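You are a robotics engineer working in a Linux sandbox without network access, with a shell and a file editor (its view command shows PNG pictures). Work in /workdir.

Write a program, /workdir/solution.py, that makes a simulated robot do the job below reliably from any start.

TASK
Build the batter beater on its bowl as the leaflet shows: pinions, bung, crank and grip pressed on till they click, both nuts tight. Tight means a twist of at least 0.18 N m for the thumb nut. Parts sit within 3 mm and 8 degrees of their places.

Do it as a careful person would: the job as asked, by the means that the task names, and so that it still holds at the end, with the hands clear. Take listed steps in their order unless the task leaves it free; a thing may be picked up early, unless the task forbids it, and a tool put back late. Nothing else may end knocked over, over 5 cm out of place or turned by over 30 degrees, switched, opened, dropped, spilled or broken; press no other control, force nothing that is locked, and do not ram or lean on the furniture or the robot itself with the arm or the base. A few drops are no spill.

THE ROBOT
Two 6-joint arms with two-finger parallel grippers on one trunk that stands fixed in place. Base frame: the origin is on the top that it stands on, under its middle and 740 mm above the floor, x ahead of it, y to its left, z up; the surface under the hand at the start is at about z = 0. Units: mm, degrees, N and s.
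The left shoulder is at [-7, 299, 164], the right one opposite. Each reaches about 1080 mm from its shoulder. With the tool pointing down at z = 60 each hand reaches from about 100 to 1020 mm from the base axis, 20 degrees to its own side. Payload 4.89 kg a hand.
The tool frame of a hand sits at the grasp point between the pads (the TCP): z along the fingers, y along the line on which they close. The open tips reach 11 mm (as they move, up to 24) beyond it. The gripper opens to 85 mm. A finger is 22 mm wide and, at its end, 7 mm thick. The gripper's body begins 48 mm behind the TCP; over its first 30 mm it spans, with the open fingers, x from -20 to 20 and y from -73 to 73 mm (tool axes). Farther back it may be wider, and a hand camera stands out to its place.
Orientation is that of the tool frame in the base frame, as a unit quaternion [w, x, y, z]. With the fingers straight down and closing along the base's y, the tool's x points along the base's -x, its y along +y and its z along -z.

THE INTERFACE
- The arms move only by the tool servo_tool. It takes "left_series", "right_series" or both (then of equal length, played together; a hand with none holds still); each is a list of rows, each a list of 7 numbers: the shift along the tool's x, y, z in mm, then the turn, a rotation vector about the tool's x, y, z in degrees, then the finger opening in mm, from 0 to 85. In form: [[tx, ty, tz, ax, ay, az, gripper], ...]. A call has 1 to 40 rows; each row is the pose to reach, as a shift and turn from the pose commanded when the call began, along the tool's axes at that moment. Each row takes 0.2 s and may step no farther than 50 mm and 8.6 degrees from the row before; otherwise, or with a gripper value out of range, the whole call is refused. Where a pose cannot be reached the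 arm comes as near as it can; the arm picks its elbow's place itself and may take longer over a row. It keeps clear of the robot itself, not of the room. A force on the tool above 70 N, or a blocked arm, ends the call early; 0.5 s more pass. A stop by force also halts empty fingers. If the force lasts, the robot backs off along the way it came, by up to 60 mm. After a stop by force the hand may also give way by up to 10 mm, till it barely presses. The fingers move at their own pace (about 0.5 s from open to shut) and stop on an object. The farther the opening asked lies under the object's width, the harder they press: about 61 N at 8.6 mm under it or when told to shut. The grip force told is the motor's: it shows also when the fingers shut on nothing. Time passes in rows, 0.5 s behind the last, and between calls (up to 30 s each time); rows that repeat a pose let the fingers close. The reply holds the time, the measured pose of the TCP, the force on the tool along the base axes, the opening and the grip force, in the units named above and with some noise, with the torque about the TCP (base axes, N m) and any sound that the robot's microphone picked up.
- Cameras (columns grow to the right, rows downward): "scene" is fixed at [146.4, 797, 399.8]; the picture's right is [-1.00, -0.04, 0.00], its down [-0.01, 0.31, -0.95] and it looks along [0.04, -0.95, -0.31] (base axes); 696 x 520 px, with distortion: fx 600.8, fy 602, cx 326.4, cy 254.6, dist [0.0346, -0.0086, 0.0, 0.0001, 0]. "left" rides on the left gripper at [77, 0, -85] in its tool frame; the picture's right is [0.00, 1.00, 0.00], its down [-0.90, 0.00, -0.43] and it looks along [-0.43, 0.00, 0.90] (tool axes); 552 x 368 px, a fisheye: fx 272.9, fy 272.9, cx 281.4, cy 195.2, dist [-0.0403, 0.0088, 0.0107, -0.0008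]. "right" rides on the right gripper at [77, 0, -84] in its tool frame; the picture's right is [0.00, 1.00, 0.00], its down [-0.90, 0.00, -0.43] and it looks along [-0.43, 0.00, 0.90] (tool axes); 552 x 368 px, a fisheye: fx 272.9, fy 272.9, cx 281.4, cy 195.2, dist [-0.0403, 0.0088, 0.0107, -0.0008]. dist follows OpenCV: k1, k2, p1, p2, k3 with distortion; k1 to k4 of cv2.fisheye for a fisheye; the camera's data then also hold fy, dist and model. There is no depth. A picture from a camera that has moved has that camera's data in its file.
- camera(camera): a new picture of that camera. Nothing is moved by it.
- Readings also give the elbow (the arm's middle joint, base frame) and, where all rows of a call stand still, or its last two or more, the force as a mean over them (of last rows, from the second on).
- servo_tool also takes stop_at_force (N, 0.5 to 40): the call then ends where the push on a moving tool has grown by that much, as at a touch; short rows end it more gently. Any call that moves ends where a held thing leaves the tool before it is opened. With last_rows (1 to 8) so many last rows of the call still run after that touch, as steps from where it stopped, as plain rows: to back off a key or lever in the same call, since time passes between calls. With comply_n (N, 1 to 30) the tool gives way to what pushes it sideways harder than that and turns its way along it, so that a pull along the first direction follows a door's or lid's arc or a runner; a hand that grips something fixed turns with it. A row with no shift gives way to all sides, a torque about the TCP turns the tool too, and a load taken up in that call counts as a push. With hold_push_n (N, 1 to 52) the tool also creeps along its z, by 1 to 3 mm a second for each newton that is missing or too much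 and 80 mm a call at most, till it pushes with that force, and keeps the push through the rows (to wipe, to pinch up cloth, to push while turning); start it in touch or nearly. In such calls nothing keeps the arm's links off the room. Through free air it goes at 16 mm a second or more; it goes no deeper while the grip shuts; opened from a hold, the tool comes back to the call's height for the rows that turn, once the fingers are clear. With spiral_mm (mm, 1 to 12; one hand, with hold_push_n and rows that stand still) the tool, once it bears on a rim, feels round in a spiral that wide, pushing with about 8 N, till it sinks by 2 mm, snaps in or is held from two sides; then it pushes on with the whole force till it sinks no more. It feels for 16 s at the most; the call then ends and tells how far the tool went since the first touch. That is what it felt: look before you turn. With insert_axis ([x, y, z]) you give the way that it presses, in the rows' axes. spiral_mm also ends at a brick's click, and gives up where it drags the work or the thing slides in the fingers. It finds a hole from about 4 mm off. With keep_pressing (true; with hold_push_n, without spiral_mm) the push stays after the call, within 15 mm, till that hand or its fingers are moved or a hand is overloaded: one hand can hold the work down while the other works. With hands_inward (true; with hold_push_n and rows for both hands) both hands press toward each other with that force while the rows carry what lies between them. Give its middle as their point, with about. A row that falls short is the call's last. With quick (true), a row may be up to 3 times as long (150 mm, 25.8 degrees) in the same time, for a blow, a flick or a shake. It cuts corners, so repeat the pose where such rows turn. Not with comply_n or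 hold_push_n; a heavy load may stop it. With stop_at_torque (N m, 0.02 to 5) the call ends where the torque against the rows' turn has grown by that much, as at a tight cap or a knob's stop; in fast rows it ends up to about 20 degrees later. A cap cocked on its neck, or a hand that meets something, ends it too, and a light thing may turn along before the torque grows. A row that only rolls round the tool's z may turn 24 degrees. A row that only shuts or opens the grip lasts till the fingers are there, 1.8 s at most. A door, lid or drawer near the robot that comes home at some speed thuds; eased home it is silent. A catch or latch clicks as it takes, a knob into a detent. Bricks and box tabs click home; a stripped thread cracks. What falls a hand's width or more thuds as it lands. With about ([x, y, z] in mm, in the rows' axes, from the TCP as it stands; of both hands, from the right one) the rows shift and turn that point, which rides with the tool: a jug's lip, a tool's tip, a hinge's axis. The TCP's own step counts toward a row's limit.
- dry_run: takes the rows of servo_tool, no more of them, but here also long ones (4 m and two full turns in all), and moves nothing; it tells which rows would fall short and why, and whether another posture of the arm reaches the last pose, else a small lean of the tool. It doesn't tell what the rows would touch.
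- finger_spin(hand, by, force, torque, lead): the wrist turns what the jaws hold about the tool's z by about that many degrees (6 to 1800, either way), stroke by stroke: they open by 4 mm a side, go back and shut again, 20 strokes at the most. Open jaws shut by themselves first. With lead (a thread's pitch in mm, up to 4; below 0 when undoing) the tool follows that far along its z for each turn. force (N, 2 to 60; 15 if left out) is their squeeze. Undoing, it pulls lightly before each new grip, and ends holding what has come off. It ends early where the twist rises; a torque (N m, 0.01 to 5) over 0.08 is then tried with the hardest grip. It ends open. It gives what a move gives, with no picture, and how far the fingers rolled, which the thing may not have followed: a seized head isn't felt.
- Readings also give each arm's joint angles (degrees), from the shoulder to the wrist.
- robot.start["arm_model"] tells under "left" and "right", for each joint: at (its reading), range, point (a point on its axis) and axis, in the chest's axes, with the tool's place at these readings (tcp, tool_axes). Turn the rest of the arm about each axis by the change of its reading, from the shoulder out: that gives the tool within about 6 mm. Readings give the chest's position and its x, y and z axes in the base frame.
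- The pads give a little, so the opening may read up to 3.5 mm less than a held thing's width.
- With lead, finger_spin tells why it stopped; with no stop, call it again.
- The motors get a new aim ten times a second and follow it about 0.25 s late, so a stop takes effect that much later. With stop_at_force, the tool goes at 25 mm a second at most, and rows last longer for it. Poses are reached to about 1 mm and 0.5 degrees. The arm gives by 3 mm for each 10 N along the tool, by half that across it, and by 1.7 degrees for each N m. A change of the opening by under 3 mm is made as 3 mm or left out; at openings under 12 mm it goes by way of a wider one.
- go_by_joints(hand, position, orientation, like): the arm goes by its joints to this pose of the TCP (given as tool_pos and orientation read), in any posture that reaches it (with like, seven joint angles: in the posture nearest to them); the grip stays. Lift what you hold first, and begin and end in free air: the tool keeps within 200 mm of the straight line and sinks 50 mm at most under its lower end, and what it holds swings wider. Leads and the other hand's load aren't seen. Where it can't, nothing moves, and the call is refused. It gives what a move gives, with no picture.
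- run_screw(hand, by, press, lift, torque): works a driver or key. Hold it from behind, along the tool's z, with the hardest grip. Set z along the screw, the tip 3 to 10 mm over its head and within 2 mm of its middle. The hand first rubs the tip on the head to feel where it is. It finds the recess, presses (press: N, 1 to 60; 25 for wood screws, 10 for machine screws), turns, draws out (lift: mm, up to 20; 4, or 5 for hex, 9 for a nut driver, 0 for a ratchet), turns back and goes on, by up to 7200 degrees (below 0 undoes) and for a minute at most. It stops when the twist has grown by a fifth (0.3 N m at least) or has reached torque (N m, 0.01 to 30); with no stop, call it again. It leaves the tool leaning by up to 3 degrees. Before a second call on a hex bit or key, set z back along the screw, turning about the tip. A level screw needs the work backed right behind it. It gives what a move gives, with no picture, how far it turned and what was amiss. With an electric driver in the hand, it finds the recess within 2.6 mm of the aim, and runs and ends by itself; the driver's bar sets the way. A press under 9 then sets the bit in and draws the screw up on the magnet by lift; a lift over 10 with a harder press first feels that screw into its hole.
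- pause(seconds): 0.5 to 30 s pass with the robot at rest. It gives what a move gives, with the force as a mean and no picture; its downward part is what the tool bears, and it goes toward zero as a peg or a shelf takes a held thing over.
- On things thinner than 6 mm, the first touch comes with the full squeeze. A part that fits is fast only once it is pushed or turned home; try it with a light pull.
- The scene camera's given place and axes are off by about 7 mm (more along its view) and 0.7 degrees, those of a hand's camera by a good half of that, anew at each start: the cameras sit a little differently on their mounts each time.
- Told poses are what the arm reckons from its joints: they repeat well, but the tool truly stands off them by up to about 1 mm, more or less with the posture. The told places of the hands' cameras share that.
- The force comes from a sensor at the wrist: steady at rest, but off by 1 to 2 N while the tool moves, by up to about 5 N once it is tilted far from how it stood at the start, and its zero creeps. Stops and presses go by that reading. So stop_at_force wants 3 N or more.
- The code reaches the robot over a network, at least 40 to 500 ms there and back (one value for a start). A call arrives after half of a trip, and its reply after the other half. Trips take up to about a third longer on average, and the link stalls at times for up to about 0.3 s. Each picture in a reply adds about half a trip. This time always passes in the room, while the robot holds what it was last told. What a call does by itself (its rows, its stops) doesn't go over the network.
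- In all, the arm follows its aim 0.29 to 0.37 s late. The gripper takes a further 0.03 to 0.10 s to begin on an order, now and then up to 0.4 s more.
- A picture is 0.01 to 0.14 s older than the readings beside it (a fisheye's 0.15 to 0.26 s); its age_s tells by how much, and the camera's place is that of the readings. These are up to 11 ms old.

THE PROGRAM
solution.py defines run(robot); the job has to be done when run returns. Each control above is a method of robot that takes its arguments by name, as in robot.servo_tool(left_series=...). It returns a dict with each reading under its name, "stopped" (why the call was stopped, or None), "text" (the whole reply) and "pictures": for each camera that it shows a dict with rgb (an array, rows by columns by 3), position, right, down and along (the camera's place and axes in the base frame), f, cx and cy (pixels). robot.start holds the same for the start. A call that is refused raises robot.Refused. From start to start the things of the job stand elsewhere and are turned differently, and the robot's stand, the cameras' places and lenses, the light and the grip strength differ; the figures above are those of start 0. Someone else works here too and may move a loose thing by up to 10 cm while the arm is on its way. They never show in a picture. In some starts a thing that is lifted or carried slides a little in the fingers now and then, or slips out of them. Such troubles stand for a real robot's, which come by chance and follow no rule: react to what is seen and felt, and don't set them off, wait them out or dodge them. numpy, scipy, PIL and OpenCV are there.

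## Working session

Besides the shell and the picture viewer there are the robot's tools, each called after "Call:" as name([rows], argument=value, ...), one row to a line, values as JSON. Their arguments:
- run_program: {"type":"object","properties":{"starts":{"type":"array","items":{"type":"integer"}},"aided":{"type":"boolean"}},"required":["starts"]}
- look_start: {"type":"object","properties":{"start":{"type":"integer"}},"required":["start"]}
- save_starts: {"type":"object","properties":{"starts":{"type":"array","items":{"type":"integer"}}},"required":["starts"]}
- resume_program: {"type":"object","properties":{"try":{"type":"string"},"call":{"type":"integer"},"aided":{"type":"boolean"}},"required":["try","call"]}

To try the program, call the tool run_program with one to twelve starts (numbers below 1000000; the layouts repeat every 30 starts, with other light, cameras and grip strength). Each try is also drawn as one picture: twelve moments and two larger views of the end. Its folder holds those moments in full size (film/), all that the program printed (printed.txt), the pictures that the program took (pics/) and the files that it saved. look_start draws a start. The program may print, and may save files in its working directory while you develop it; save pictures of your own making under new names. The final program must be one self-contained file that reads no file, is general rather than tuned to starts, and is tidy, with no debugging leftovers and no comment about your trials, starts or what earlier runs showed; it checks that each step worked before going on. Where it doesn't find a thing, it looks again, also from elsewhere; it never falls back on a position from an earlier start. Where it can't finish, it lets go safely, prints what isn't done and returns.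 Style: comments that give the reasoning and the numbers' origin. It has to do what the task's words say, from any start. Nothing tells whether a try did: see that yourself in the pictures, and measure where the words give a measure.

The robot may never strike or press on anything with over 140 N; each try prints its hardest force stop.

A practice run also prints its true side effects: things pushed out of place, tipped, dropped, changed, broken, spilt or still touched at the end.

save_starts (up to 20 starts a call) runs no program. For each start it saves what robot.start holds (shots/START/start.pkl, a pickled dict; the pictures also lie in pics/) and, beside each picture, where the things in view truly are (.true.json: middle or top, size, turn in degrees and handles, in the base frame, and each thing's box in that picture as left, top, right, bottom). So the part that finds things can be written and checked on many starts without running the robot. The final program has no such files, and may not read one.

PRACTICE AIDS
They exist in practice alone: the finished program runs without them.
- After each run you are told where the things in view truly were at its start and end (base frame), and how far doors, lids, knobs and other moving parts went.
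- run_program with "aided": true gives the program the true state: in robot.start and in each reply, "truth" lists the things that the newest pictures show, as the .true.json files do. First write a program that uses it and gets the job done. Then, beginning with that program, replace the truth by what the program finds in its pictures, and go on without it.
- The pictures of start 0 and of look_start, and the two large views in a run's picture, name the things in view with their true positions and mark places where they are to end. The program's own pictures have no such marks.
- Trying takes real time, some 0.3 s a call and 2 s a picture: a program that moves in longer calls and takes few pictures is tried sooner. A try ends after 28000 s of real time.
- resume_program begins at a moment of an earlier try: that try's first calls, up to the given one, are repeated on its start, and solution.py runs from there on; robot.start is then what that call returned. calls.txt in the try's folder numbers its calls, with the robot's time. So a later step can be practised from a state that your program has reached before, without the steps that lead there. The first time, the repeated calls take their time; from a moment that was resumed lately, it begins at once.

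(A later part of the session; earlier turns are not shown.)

Call:
run_program(starts=[56,57,58,59,60,61,62,63], aided=true)

```text
start 56: the program ran to its end; ended at 136 s after 73 calls; force stops 0; side effects: none; picture: runs/042_start56/film.png
truly, at the start (base frame, mm): whisking bowl middle [185.0, -13.0, 44.0], turned -81.0 degrees; wire whisk head middle [192.0, 245.0, 64.0], turned -90.0 degrees; wire whisk head middle [192.0, 155.0, 64.0], turned -90.0 degrees; gear deck middle [52.0, 200.0, 39.0], turned -90.0 degrees; beater bush middle [5.0, -164.0, 17.0], turned -90.0 degrees; bridge post middle [121.0, -164.0, 24.0], turned -90.0 degrees; beater bush middle [5.0, -230.0, 17.0], turned -90.0 degrees; bridge post middle [121.0, -230.0, 24.0], turned -90.0 degrees; gear washer middle [121.0, -296.0, 15.0], turned -90.0 degrees; drive gear middle [188.0, -168.0, 38.0], turned -90.0 degrees; gear bridge middle [262.0, 200.0, 15.0], turned 0.0 degrees; small pinion middle [63.0, -164.0, 15.0], turned -90.0 degrees; thumb nut middle [5.0, -296.0, 17.0], turned -90.0 degrees; small pinion middle [63.0, -230.0, 15.0], turned -90.0 degrees; thumb nut middle [63.0, -296.0, 17.0], turned -90.0 degrees; beater crank middle [258.0, -204.0, 22.0], turned -90.0 degrees
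truly, at the end (base frame, mm): whisking bowl middle [184.0, -14.0, 44.0], turned -81.0 degrees; wire whisk head middle [189.0, -48.0, 59.0], turned -81.0 degrees; wire whisk head middle [179.0, 19.0, 59.0], turned -81.0 degrees; gear deck middle [92.0, 175.0, 39.0], turned -88.0 degrees; beater bush middle [5.0, -164.0, 17.0], turned -90.0 degrees; bridge post middle [121.0, -164.0, 24.0], turned -90.0 degrees; beater bush middle [5.0, -230.0, 17.0], turned -90.0 degrees; bridge post middle [121.0, -230.0, 24.0], turned -90.0 degrees; gear washer middle [121.0, -296.0, 15.0], turned -90.0 degrees; drive gear middle [188.0, -168.0, 38.0], turned -90.0 degrees; gear bridge middle [262.0, 200.0, 15.0], turned 0.0 degrees; small pinion middle [63.0, -164.0, 15.0], turned -90.0 degrees; thumb nut middle [5.0, -296.0, 17.0], turned -90.0 degrees; small pinion middle [63.0, -230.0, 15.0], turned -90.0 degrees; thumb nut middle [63.0, -296.0, 17.0], turned -90.0 degrees; beater crank middle [258.0, -204.0, 22.0], turned -90.0 degrees
[69s #35 p14] DROPS ['deck', 'bush', 'bung', 'thumb nut', 'crank']
 else self.approach_with_deck(hand, step, tips)
                                                                  ~~~~~~~~~~~~~~~~~~~~~~~^^^^^^^^^^^^^^^^^^
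  File "solution.py", line 1541, in g
    hand.move(*rows, 0, step=50, turn=8.5)
    ~~~~~~~~~^^^^^^^^^^^^^^^^^^^^^^^^^^^^^
  File "solution.py", line 821, in move
    went = super().move(*way, **options)
  File "solution.py", line 1454, in _logged
    err = [round(float(e), 1) for e in self.pose-goal if e == e]
                                       ~~~~~~~~~^~~~~
ValueError: operands could not be broadcast together with shapes (6,) (7,)

start 57: the program ran to its end; ended at 267 s after 144 calls; force stops 0; side effects: none; picture: runs/042_start57/film.png
truly, at the start (base frame, mm): whisking bowl middle [169.0, -1.0, 44.0], turned -88.0 degrees; wire whisk head middle [198.0, 262.0, 64.0], turned -94.0 degrees; wire whisk head middle [191.0, 173.0, 64.0], turned -94.0 degrees; beater bush middle [5.0, -164.0, 17.0], turned -90.0 degrees; bridge post middle [121.0, -164.0, 24.0], turned -90.0 degrees; beater bush middle [5.0, -230.0, 17.0], turned -90.0 degrees; bridge post middle [121.0, -230.0, 24.0], turned -90.0 degrees; gear washer middle [121.0, -296.0, 15.0], turned -90.0 degrees; drive gear middle [188.0, -168.0, 38.0], turned -90.0 degrees; gear bridge middle [264.0, 212.0, 15.0], turned -4.0 degrees; thumb nut middle [5.0, -296.0, 17.0], turned -90.0 degrees; small pinion middle [63.0, -230.0, 15.0], turned -90.0 degrees; thumb nut middle [63.0, -296.0, 17.0], turned -90.0 degrees; beater crank middle [258.0, -204.0, 22.0], turned -90.0 degrees; crank grip middle [185.0, -238.0, 27.0], turned -90.0 degrees; filler bung middle [185.0, -298.0, 19.0], turned -90.0 degrees
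truly, at the end (base frame, mm): whisking bowl middle [169.0, -2.0, 44.0], turned -88.0 degrees; wire whisk head middle [170.0, -36.0, 59.0], turned -92.0 degrees; wire whisk head middle [168.0, 32.0, 59.0], turned -92.0 degrees; gear deck middle [169.0, -2.0, 109.0], turned -88.0 degrees; beater bush middle [24.0, -149.0, 17.0], turned -80.0 degrees; bridge post middle [121.0, -164.0, 24.0], turned -90.0 degrees; beater bush middle [168.0, 31.0, 95.0], turned -88.0 degrees; bridge post middle [121.0, -230.0, 24.0], turned -90.0 degrees; gear washer middle [121.0, -296.0, 15.0], turned -90.0 degrees; drive gear middle [188.0, -168.0, 38.0], turned -90.0 degrees; gear bridge middle [264.0, 212.0, 15.0], turned -4.0 degrees; small pinion middle [63.0, -164.0, 15.0], turned -90.0 degrees; thumb nut middle [5.0, -296.0, 17.0], turned -90.0 degrees; small pinion middle [63.0, -230.0, 15.0], turned -90.0 degrees; thumb nut middle [63.0, -296.0, 17.0], turned -90.0 degrees; beater crank middle [258.0, -204.0, 22.0], turned -90.0 degrees
[72s #35 p14] DROPS ['bush', 'bung', 'post', 'bridge', 'grip']
on
    place, entry = self.approach(hand, step) if tips is None else self.approach_with_deck(hand, step, tips)
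                   ~~~~~~~~~~~~~^^^^^^^^^^^^
  File "solution.py", line 1541, in g
    hand.move(*rows, 0, step=50, turn=8.5)
    ~~~~~~~~~^^^^^^^^^^^^^^^^^^^^^^^^^^^^^
  File "solution.py", line 821, in move
    went = super().move(*way, **options)
  File "solution.py", line 1454, in _logged
    err = [round(float(e), 1) for e in self.pose-goal if e == e]
                                       ~~~~~~~~~^~~~~
ValueError: operands could not be broadcast together with shapes (6,) (7,)

start 58: the program ran to its end; ended at 200 s after 117 calls; force stops 0; side effects: none; picture: runs/042_start58/film.png
truly, at the start (base frame, mm): whisking bowl middle [161.0, -17.0, 44.0], turned -78.0 degrees; wire whisk head middle [192.0, 245.0, 64.0], turned -90.0 degrees; wire whisk head middle [192.0, 155.0, 64.0], turned -90.0 degrees; gear deck middle [52.0, 200.0, 39.0], turned -90.0 degrees; beater bush middle [5.0, -164.0, 17.0], turned -90.0 degrees; bridge post middle [121.0, -164.0, 24.0], turned -90.0 degrees; beater bush middle [5.0, -230.0, 17.0], turned -90.0 degrees; bridge post middle [121.0, -230.0, 24.0], turned -90.0 degrees; gear washer middle [121.0, -296.0, 15.0], turned -90.0 degrees; drive gear middle [188.0, -168.0, 38.0], turned -90.0 degrees; gear bridge middle [262.0, 200.0, 15.0], turned 0.0 degrees; thumb nut middle [5.0, -296.0, 17.0], turned -90.0 degrees; small pinion middle [63.0, -230.0, 15.0], turned -90.0 degrees; thumb nut middle [63.0, -296.0, 17.0], turned -90.0 degrees; beater crank middle [258.0, -204.0, 22.0], turned -90.0 degrees; crank grip middle [185.0, -238.0, 27.0], turned -90.0 degrees
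truly, at the end (base frame, mm): whisking bowl middle [160.0, -18.0, 44.0], turned -78.0 degrees; gear deck middle [161.0, -17.0, 109.0], turned -79.0 degrees; beater bush middle [5.0, -164.0, 17.0], turned -90.0 degrees; bridge post middle [121.0, -164.0, 24.0], turned -90.0 degrees; beater bush middle [5.0, -228.0, 17.0], turned -90.0 degrees; bridge post middle [121.0, -230.0, 24.0], turned -90.0 degrees; gear washer middle [121.0, -296.0, 15.0], turned -90.0 degrees; drive gear middle [188.0, -168.0, 38.0], turned -90.0 degrees; gear bridge middle [262.0, 200.0, 15.0], turned 0.0 degrees; small pinion middle [63.0, -164.0, 15.0], turned -90.0 degrees; thumb nut middle [5.0, -296.0, 17.0], turned -90.0 degrees; small pinion middle [63.0, -230.0, 15.0], turned -90.0 degrees; thumb nut middle [63.0, -296.0, 17.0], turned -90.0 degrees; beater crank middle [258.0, -204.0, 22.0], turned -90.0 degrees; crank grip middle [185.0, -238.0, 27.0], turned -90.0 degrees; filler bung middle [185.0, -298.0, 19.0], turned -90.0 degrees
[63s #35 p14] DROPS ['bush', 'pinion', 'post', 'crank', 'grip']
on
    place, entry = self.approach(hand, step) if tips is None else self.approach_with_deck(hand, step, tips)
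                   ~~~~~~~~~~~~~^^^^^^^^^^^^
  File "solution.py", line 1541, in g
    hand.move(*rows, 0, step=50, turn=8.5)
    ~~~~~~~~~^^^^^^^^^^^^^^^^^^^^^^^^^^^^^
  File "solution.py", line 821, in move
    went = super().move(*way, **options)
  File "solution.py", line 1454, in _logged
    err = [round(float(e), 1) for e in self.pose-goal if e == e]
                                       ~~~~~~~~~^~~~~
ValueError: operands could not be broadcast together with shapes (6,) (7,)

start 59: the program ran to its end; ended at 214 s after 102 calls; force stops 0; side effects: none; picture: runs/042_start59/film.png
truly, at the start (base frame, mm): whisking bowl middle [151.0, -30.0, 44.0], turned -95.0 degrees; wire whisk head middle [193.0, 227.0, 64.0], turned -91.0 degrees; wire whisk head middle [192.0, 137.0, 64.0], turned -91.0 degrees; gear deck middle [52.0, 184.0, 39.0], turned -91.0 degrees; beater bush middle [5.0, -164.0, 17.0], turned -90.0 degrees; bridge post middle [121.0, -164.0, 24.0], turned -90.0 degrees; beater bush middle [5.0, -230.0, 17.0], turned -90.0 degrees; bridge post middle [121.0, -230.0, 24.0], turned -90.0 degrees; gear washer middle [121.0, -296.0, 15.0], turned -90.0 degrees; drive gear middle [188.0, -168.0, 38.0], turned -90.0 degrees; gear bridge middle [262.0, 182.0, 15.0], turned -1.0 degrees; small pinion middle [63.0, -164.0, 15.0], turned -90.0 degrees; thumb nut middle [5.0, -296.0, 17.0], turned -90.0 degrees; small pinion middle [63.0, -230.0, 15.0], turned -90.0 degrees; thumb nut middle [63.0, -296.0, 17.0], turned -90.0 degrees; beater crank middle [258.0, -204.0, 22.0], turned -90.0 degrees
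truly, at the end (base frame, mm): whisking bowl middle [230.0, -19.0, 44.0], turned -96.0 degrees; wire whisk head middle [233.0, 15.0, 59.0], turned -96.0 degrees; wire whisk head middle [227.0, -53.0, 59.0], turned -96.0 degrees; gear deck middle [53.0, 185.0, 39.0], turned -91.0 degrees; beater bush middle [5.0, -164.0, 17.0], turned -90.0 degrees; bridge post middle [121.0, -164.0, 24.0], turned -90.0 degrees; beater bush middle [5.0, -230.0, 17.0], turned -90.0 degrees; bridge post middle [121.0, -230.0, 24.0], turned -90.0 degrees; gear washer middle [121.0, -296.0, 15.0], turned -90.0 degrees; drive gear middle [188.0, -168.0, 38.0], turned -90.0 degrees; gear bridge middle [262.0, 182.0, 15.0], turned -1.0 degrees; small pinion middle [63.0, -164.0, 15.0], turned -90.0 degrees; thumb nut middle [5.0, -296.0, 17.0], turned -90.0 degrees; small pinion middle [63.0, -230.0, 15.0], turned -90.0 degrees; thumb nut middle [63.0, -296.0, 17.0], turned -90.0 degrees; beater crank middle [258.0, -204.0, 22.0], turned -90.0 degrees
[88s #41 p15] DROPS ['deck', 'washer', 'drive gear', 'pinion', 'post']
[175s #85 p28] Trying again: the deck slipped out.
 else self.approach_with_deck(hand, step, tips)
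                                                                  ~~~~~~~~~~~~~~~~~~~~~~~^^^^^^^^^^^^^^^^^^
  File "solution.py", line 1541, in g
    hand.move(*rows, 0, step=50, turn=8.5)
    ~~~~~~~~~^^^^^^^^^^^^^^^^^^^^^^^^^^^^^
  File "solution.py", line 821, in move
    went = super().move(*way, **options)
  File "solution.py", line 1454, in _logged
    err = [round(float(e), 1) for e in self.pose-goal if e == e]
                                       ~~~~~~~~~^~~~~
ValueError: operands could not be broadcast together with shapes (6,) (7,)

start 60: the program ran to its end; ended at 121 s after 60 calls; force stops 0; side effects: none; picture: runs/042_start60/film.png
truly, at the start (base frame, mm): whisking bowl middle [153.0, -13.0, 44.0], turned -88.0 degrees; wire whisk head middle [192.0, 245.0, 64.0], turned -90.0 degrees; wire whisk head middle [192.0, 155.0, 64.0], turned -90.0 degrees; gear deck middle [52.0, 200.0, 39.0], turned -90.0 degrees; beater bush middle [5.0, -164.0, 17.0], turned -90.0 degrees; bridge post middle [121.0, -164.0, 24.0], turned -90.0 degrees; beater bush middle [5.0, -230.0, 17.0], turned -90.0 degrees; bridge post middle [121.0, -230.0, 24.0], turned -90.0 degrees; gear washer middle [121.0, -296.0, 15.0], turned -90.0 degrees; drive gear middle [188.0, -168.0, 38.0], turned -90.0 degrees; gear bridge middle [262.0, 200.0, 15.0], turned 0.0 degrees; small pinion middle [63.0, -164.0, 15.0], turned -90.0 degrees; thumb nut middle [5.0, -296.0, 17.0], turned -90.0 degrees; small pinion middle [63.0, -230.0, 15.0], turned -90.0 degrees; thumb nut middle [63.0, -296.0, 17.0], turned -90.0 degrees; beater crank middle [258.0, -204.0, 22.0], turned -90.0 degrees
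truly, at the end (base frame, mm): whisking bowl middle [167.0, -12.0, 44.0], turned -88.0 degrees; wire whisk head middle [152.0, 143.0, 26.0], turned 27.0 degrees; wire whisk head middle [166.0, 25.0, 59.0], turned -88.0 degrees; gear deck middle [52.0, 200.0, 39.0], turned -90.0 degrees; beater bush middle [5.0, -164.0, 17.0], turned -90.0 degrees; bridge post middle [121.0, -164.0, 24.0], turned -90.0 degrees; beater bush middle [5.0, -230.0, 17.0], turned -90.0 degrees; bridge post middle [121.0, -230.0, 24.0], turned -90.0 degrees; gear washer middle [121.0, -296.0, 15.0], turned -90.0 degrees; drive gear middle [188.0, -168.0, 38.0], turned -90.0 degrees; gear bridge middle [262.0, 200.0, 15.0], turned 0.0 degrees; small pinion middle [63.0, -164.0, 15.0], turned -90.0 degrees; thumb nut middle [5.0, -296.0, 17.0], turned -90.0 degrees; small pinion middle [63.0, -230.0, 15.0], turned -90.0 degrees; thumb nut middle [63.0, -296.0, 17.0], turned -90.0 degrees; beater crank middle [258.0, -204.0, 22.0], turned -90.0 degrees
[85s #41 p15] DROPS ['whisk', 'deck', 'washer', 'drive gear', 'thumb nut', 'grip']
on
    place, entry = self.approach(hand, step) if tips is None else self.approach_with_deck(hand, step, tips)
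                   ~~~~~~~~~~~~~^^^^^^^^^^^^
  File "solution.py", line 1541, in g
    hand.move(*rows, 0, step=50, turn=8.5)
    ~~~~~~~~~^^^^^^^^^^^^^^^^^^^^^^^^^^^^^
  File "solution.py", line 821, in move
    went = super().move(*way, **options)
  File "solution.py", line 1454, in _logged
    err = [round(float(e), 1) for e in self.pose-goal if e == e]
                                       ~~~~~~~~~^~~~~
ValueError: operands could not be broadcast together with shapes (6,) (7,)

start 61: the program ran to its end; ended at 68 s after 37 calls; force stops 0; side effects: none; picture: runs/042_start61/film.png
truly, at the start (base frame, mm): whisking bowl middle [174.0, -27.0, 44.0], turned -88.0 degrees; wire whisk head middle [190.0, 265.0, 64.0], turned -88.0 degrees; wire whisk head middle [193.0, 175.0, 64.0], turned -88.0 degrees; gear deck middle [52.0, 216.0, 39.0], turned -88.0 degrees; beater bush middle [5.0, -164.0, 17.0], turned -90.0 degrees; bridge post middle [121.0, -164.0, 24.0], turned -90.0 degrees; beater bush middle [5.0, -230.0, 17.0], turned -90.0 degrees; bridge post middle [121.0, -230.0, 24.0], turned -90.0 degrees; gear washer middle [121.0, -296.0, 15.0], turned -90.0 degrees; drive gear middle [188.0, -168.0, 38.0], turned -90.0 degrees; gear bridge middle [262.0, 222.0, 15.0], turned 2.0 degrees; small pinion middle [63.0, -164.0, 15.0], turned -90.0 degrees; thumb nut middle [5.0, -296.0, 17.0], turned -90.0 degrees; small pinion middle [63.0, -230.0, 15.0], turned -90.0 degrees; thumb nut middle [63.0, -296.0, 17.0], turned -90.0 degrees; beater crank middle [258.0, -204.0, 22.0], turned -90.0 degrees
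truly, at the end (base frame, mm): whisking bowl middle [174.0, -27.0, 44.0], turned -88.0 degrees; wire whisk head middle [190.0, 285.0, 68.0], turned -89.0 degrees; wire whisk head middle [193.0, 175.0, 64.0], turned -88.0 degrees; gear deck middle [52.0, 216.0, 39.0], turned -88.0 degrees; beater bush middle [5.0, -164.0, 17.0], turned -90.0 degrees; bridge post middle [121.0, -164.0, 24.0], turned -90.0 degrees; beater bush middle [5.0, -230.0, 17.0], turned -90.0 degrees; bridge post middle [121.0, -230.0, 24.0], turned -90.0 degrees; gear washer middle [121.0, -296.0, 15.0], turned -90.0 degrees; drive gear middle [188.0, -168.0, 38.0], turned -90.0 degrees; gear bridge middle [262.0, 222.0, 15.0], turned 2.0 degrees; small pinion middle [63.0, -164.0, 15.0], turned -90.0 degrees; thumb nut middle [5.0, -296.0, 17.0], turned -90.0 degrees; small pinion middle [63.0, -230.0, 15.0], turned -90.0 degrees; thumb nut middle [63.0, -296.0, 17.0], turned -90.0 degrees; beater crank middle [258.0, -204.0, 22.0], turned -90.0 degrees
[65s #35 p14] DROPS ['whisk', 'pinion', 'pinion', 'post', 'thumb nut', 'grip']
on
    place, entry = self.approach(hand, step) if tips is None else self.approach_with_deck(hand, step, tips)
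                   ~~~~~~~~~~~~~^^^^^^^^^^^^
  File "solution.py", line 1541, in g
    hand.move(*rows, 0, step=50, turn=8.5)
    ~~~~~~~~~^^^^^^^^^^^^^^^^^^^^^^^^^^^^^
  File "solution.py", line 821, in move
    went = super().move(*way, **options)
  File "solution.py", line 1454, in _logged
    err = [round(float(e), 1) for e in self.pose-goal if e == e]
                                       ~~~~~~~~~^~~~~
ValueError: operands could not be broadcast together with shapes (6,) (7,)

start 62: the program ran to its end; ended at 73 s after 43 calls; force stops 0; side effects: none; picture: runs/042_start62/film.png
truly, at the start (base frame, mm): whisking bowl middle [153.0, -21.0, 44.0], turned -86.0 degrees; wire whisk head middle [195.0, 256.0, 64.0], turned -92.0 degrees; wire whisk head middle [192.0, 166.0, 64.0], turned -92.0 degrees; gear deck middle [53.0, 215.0, 39.0], turned -92.0 degrees; beater bush middle [4.0, -162.0, 17.0], turned -91.0 degrees; bridge post middle [120.0, -164.0, 24.0], turned -91.0 degrees; beater bush middle [3.0, -228.0, 17.0], turned -91.0 degrees; bridge post middle [119.0, -230.0, 24.0], turned -91.0 degrees; gear washer middle [118.0, -296.0, 15.0], turned -91.0 degrees; drive gear middle [187.0, -169.0, 38.0], turned -91.0 degrees; gear bridge middle [263.0, 210.0, 15.0], turned -2.0 degrees; small pinion middle [62.0, -163.0, 15.0], turned -91.0 degrees; thumb nut middle [2.0, -294.0, 17.0], turned -91.0 degrees; small pinion middle [61.0, -229.0, 15.0], turned -91.0 degrees; thumb nut middle [60.0, -295.0, 17.0], turned -91.0 degrees; beater crank middle [257.0, -207.0, 22.0], turned -91.0 degrees
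truly, at the end (base frame, mm): whisking bowl middle [166.0, -20.0, 44.0], turned -86.0 degrees; wire whisk head middle [193.0, 254.0, 64.0], turned -94.0 degrees; wire whisk head middle [192.0, 166.0, 64.0], turned -92.0 degrees; gear deck middle [53.0, 215.0, 39.0], turned -92.0 degrees; beater bush middle [4.0, -162.0, 17.0], turned -91.0 degrees; bridge post middle [120.0, -164.0, 24.0], turned -91.0 degrees; beater bush middle [3.0, -228.0, 17.0], turned -91.0 degrees; bridge post middle [119.0, -230.0, 24.0], turned -91.0 degrees; gear washer middle [118.0, -296.0, 15.0], turned -91.0 degrees; drive gear middle [187.0, -169.0, 38.0], turned -91.0 degrees; gear bridge middle [263.0, 210.0, 15.0], turned -2.0 degrees; small pinion middle [62.0, -163.0, 15.0], turned -91.0 degrees; thumb nut middle [2.0, -294.0, 17.0], turned -91.0 degrees; small pinion middle [61.0, -229.0, 15.0], turned -91.0 degrees; thumb nut middle [60.0, -295.0, 17.0], turned -91.0 degrees; beater crank middle [257.0, -207.0, 22.0], turned -91.0 degrees
[70s #41 p15] DROPS ['whisk', 'deck', 'drive gear', 'pinion', 'bridge', 'thumb nut']
on
    place, entry = self.approach(hand, step) if tips is None else self.approach_with_deck(hand, step, tips)
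                   ~~~~~~~~~~~~~^^^^^^^^^^^^
  File "solution.py", line 1541, in g
    hand.move(*rows, 0, step=50, turn=8.5)
    ~~~~~~~~~^^^^^^^^^^^^^^^^^^^^^^^^^^^^^
  File "solution.py", line 821, in move
    went = super().move(*way, **options)
  File "solution.py", line 1454, in _logged
    err = [round(float(e), 1) for e in self.pose-goal if e == e]
                                       ~~~~~~~~~^~~~~
ValueError: operands could not be broadcast together with shapes (6,) (7,)

start 63: the simulator could not run this start; take another
```

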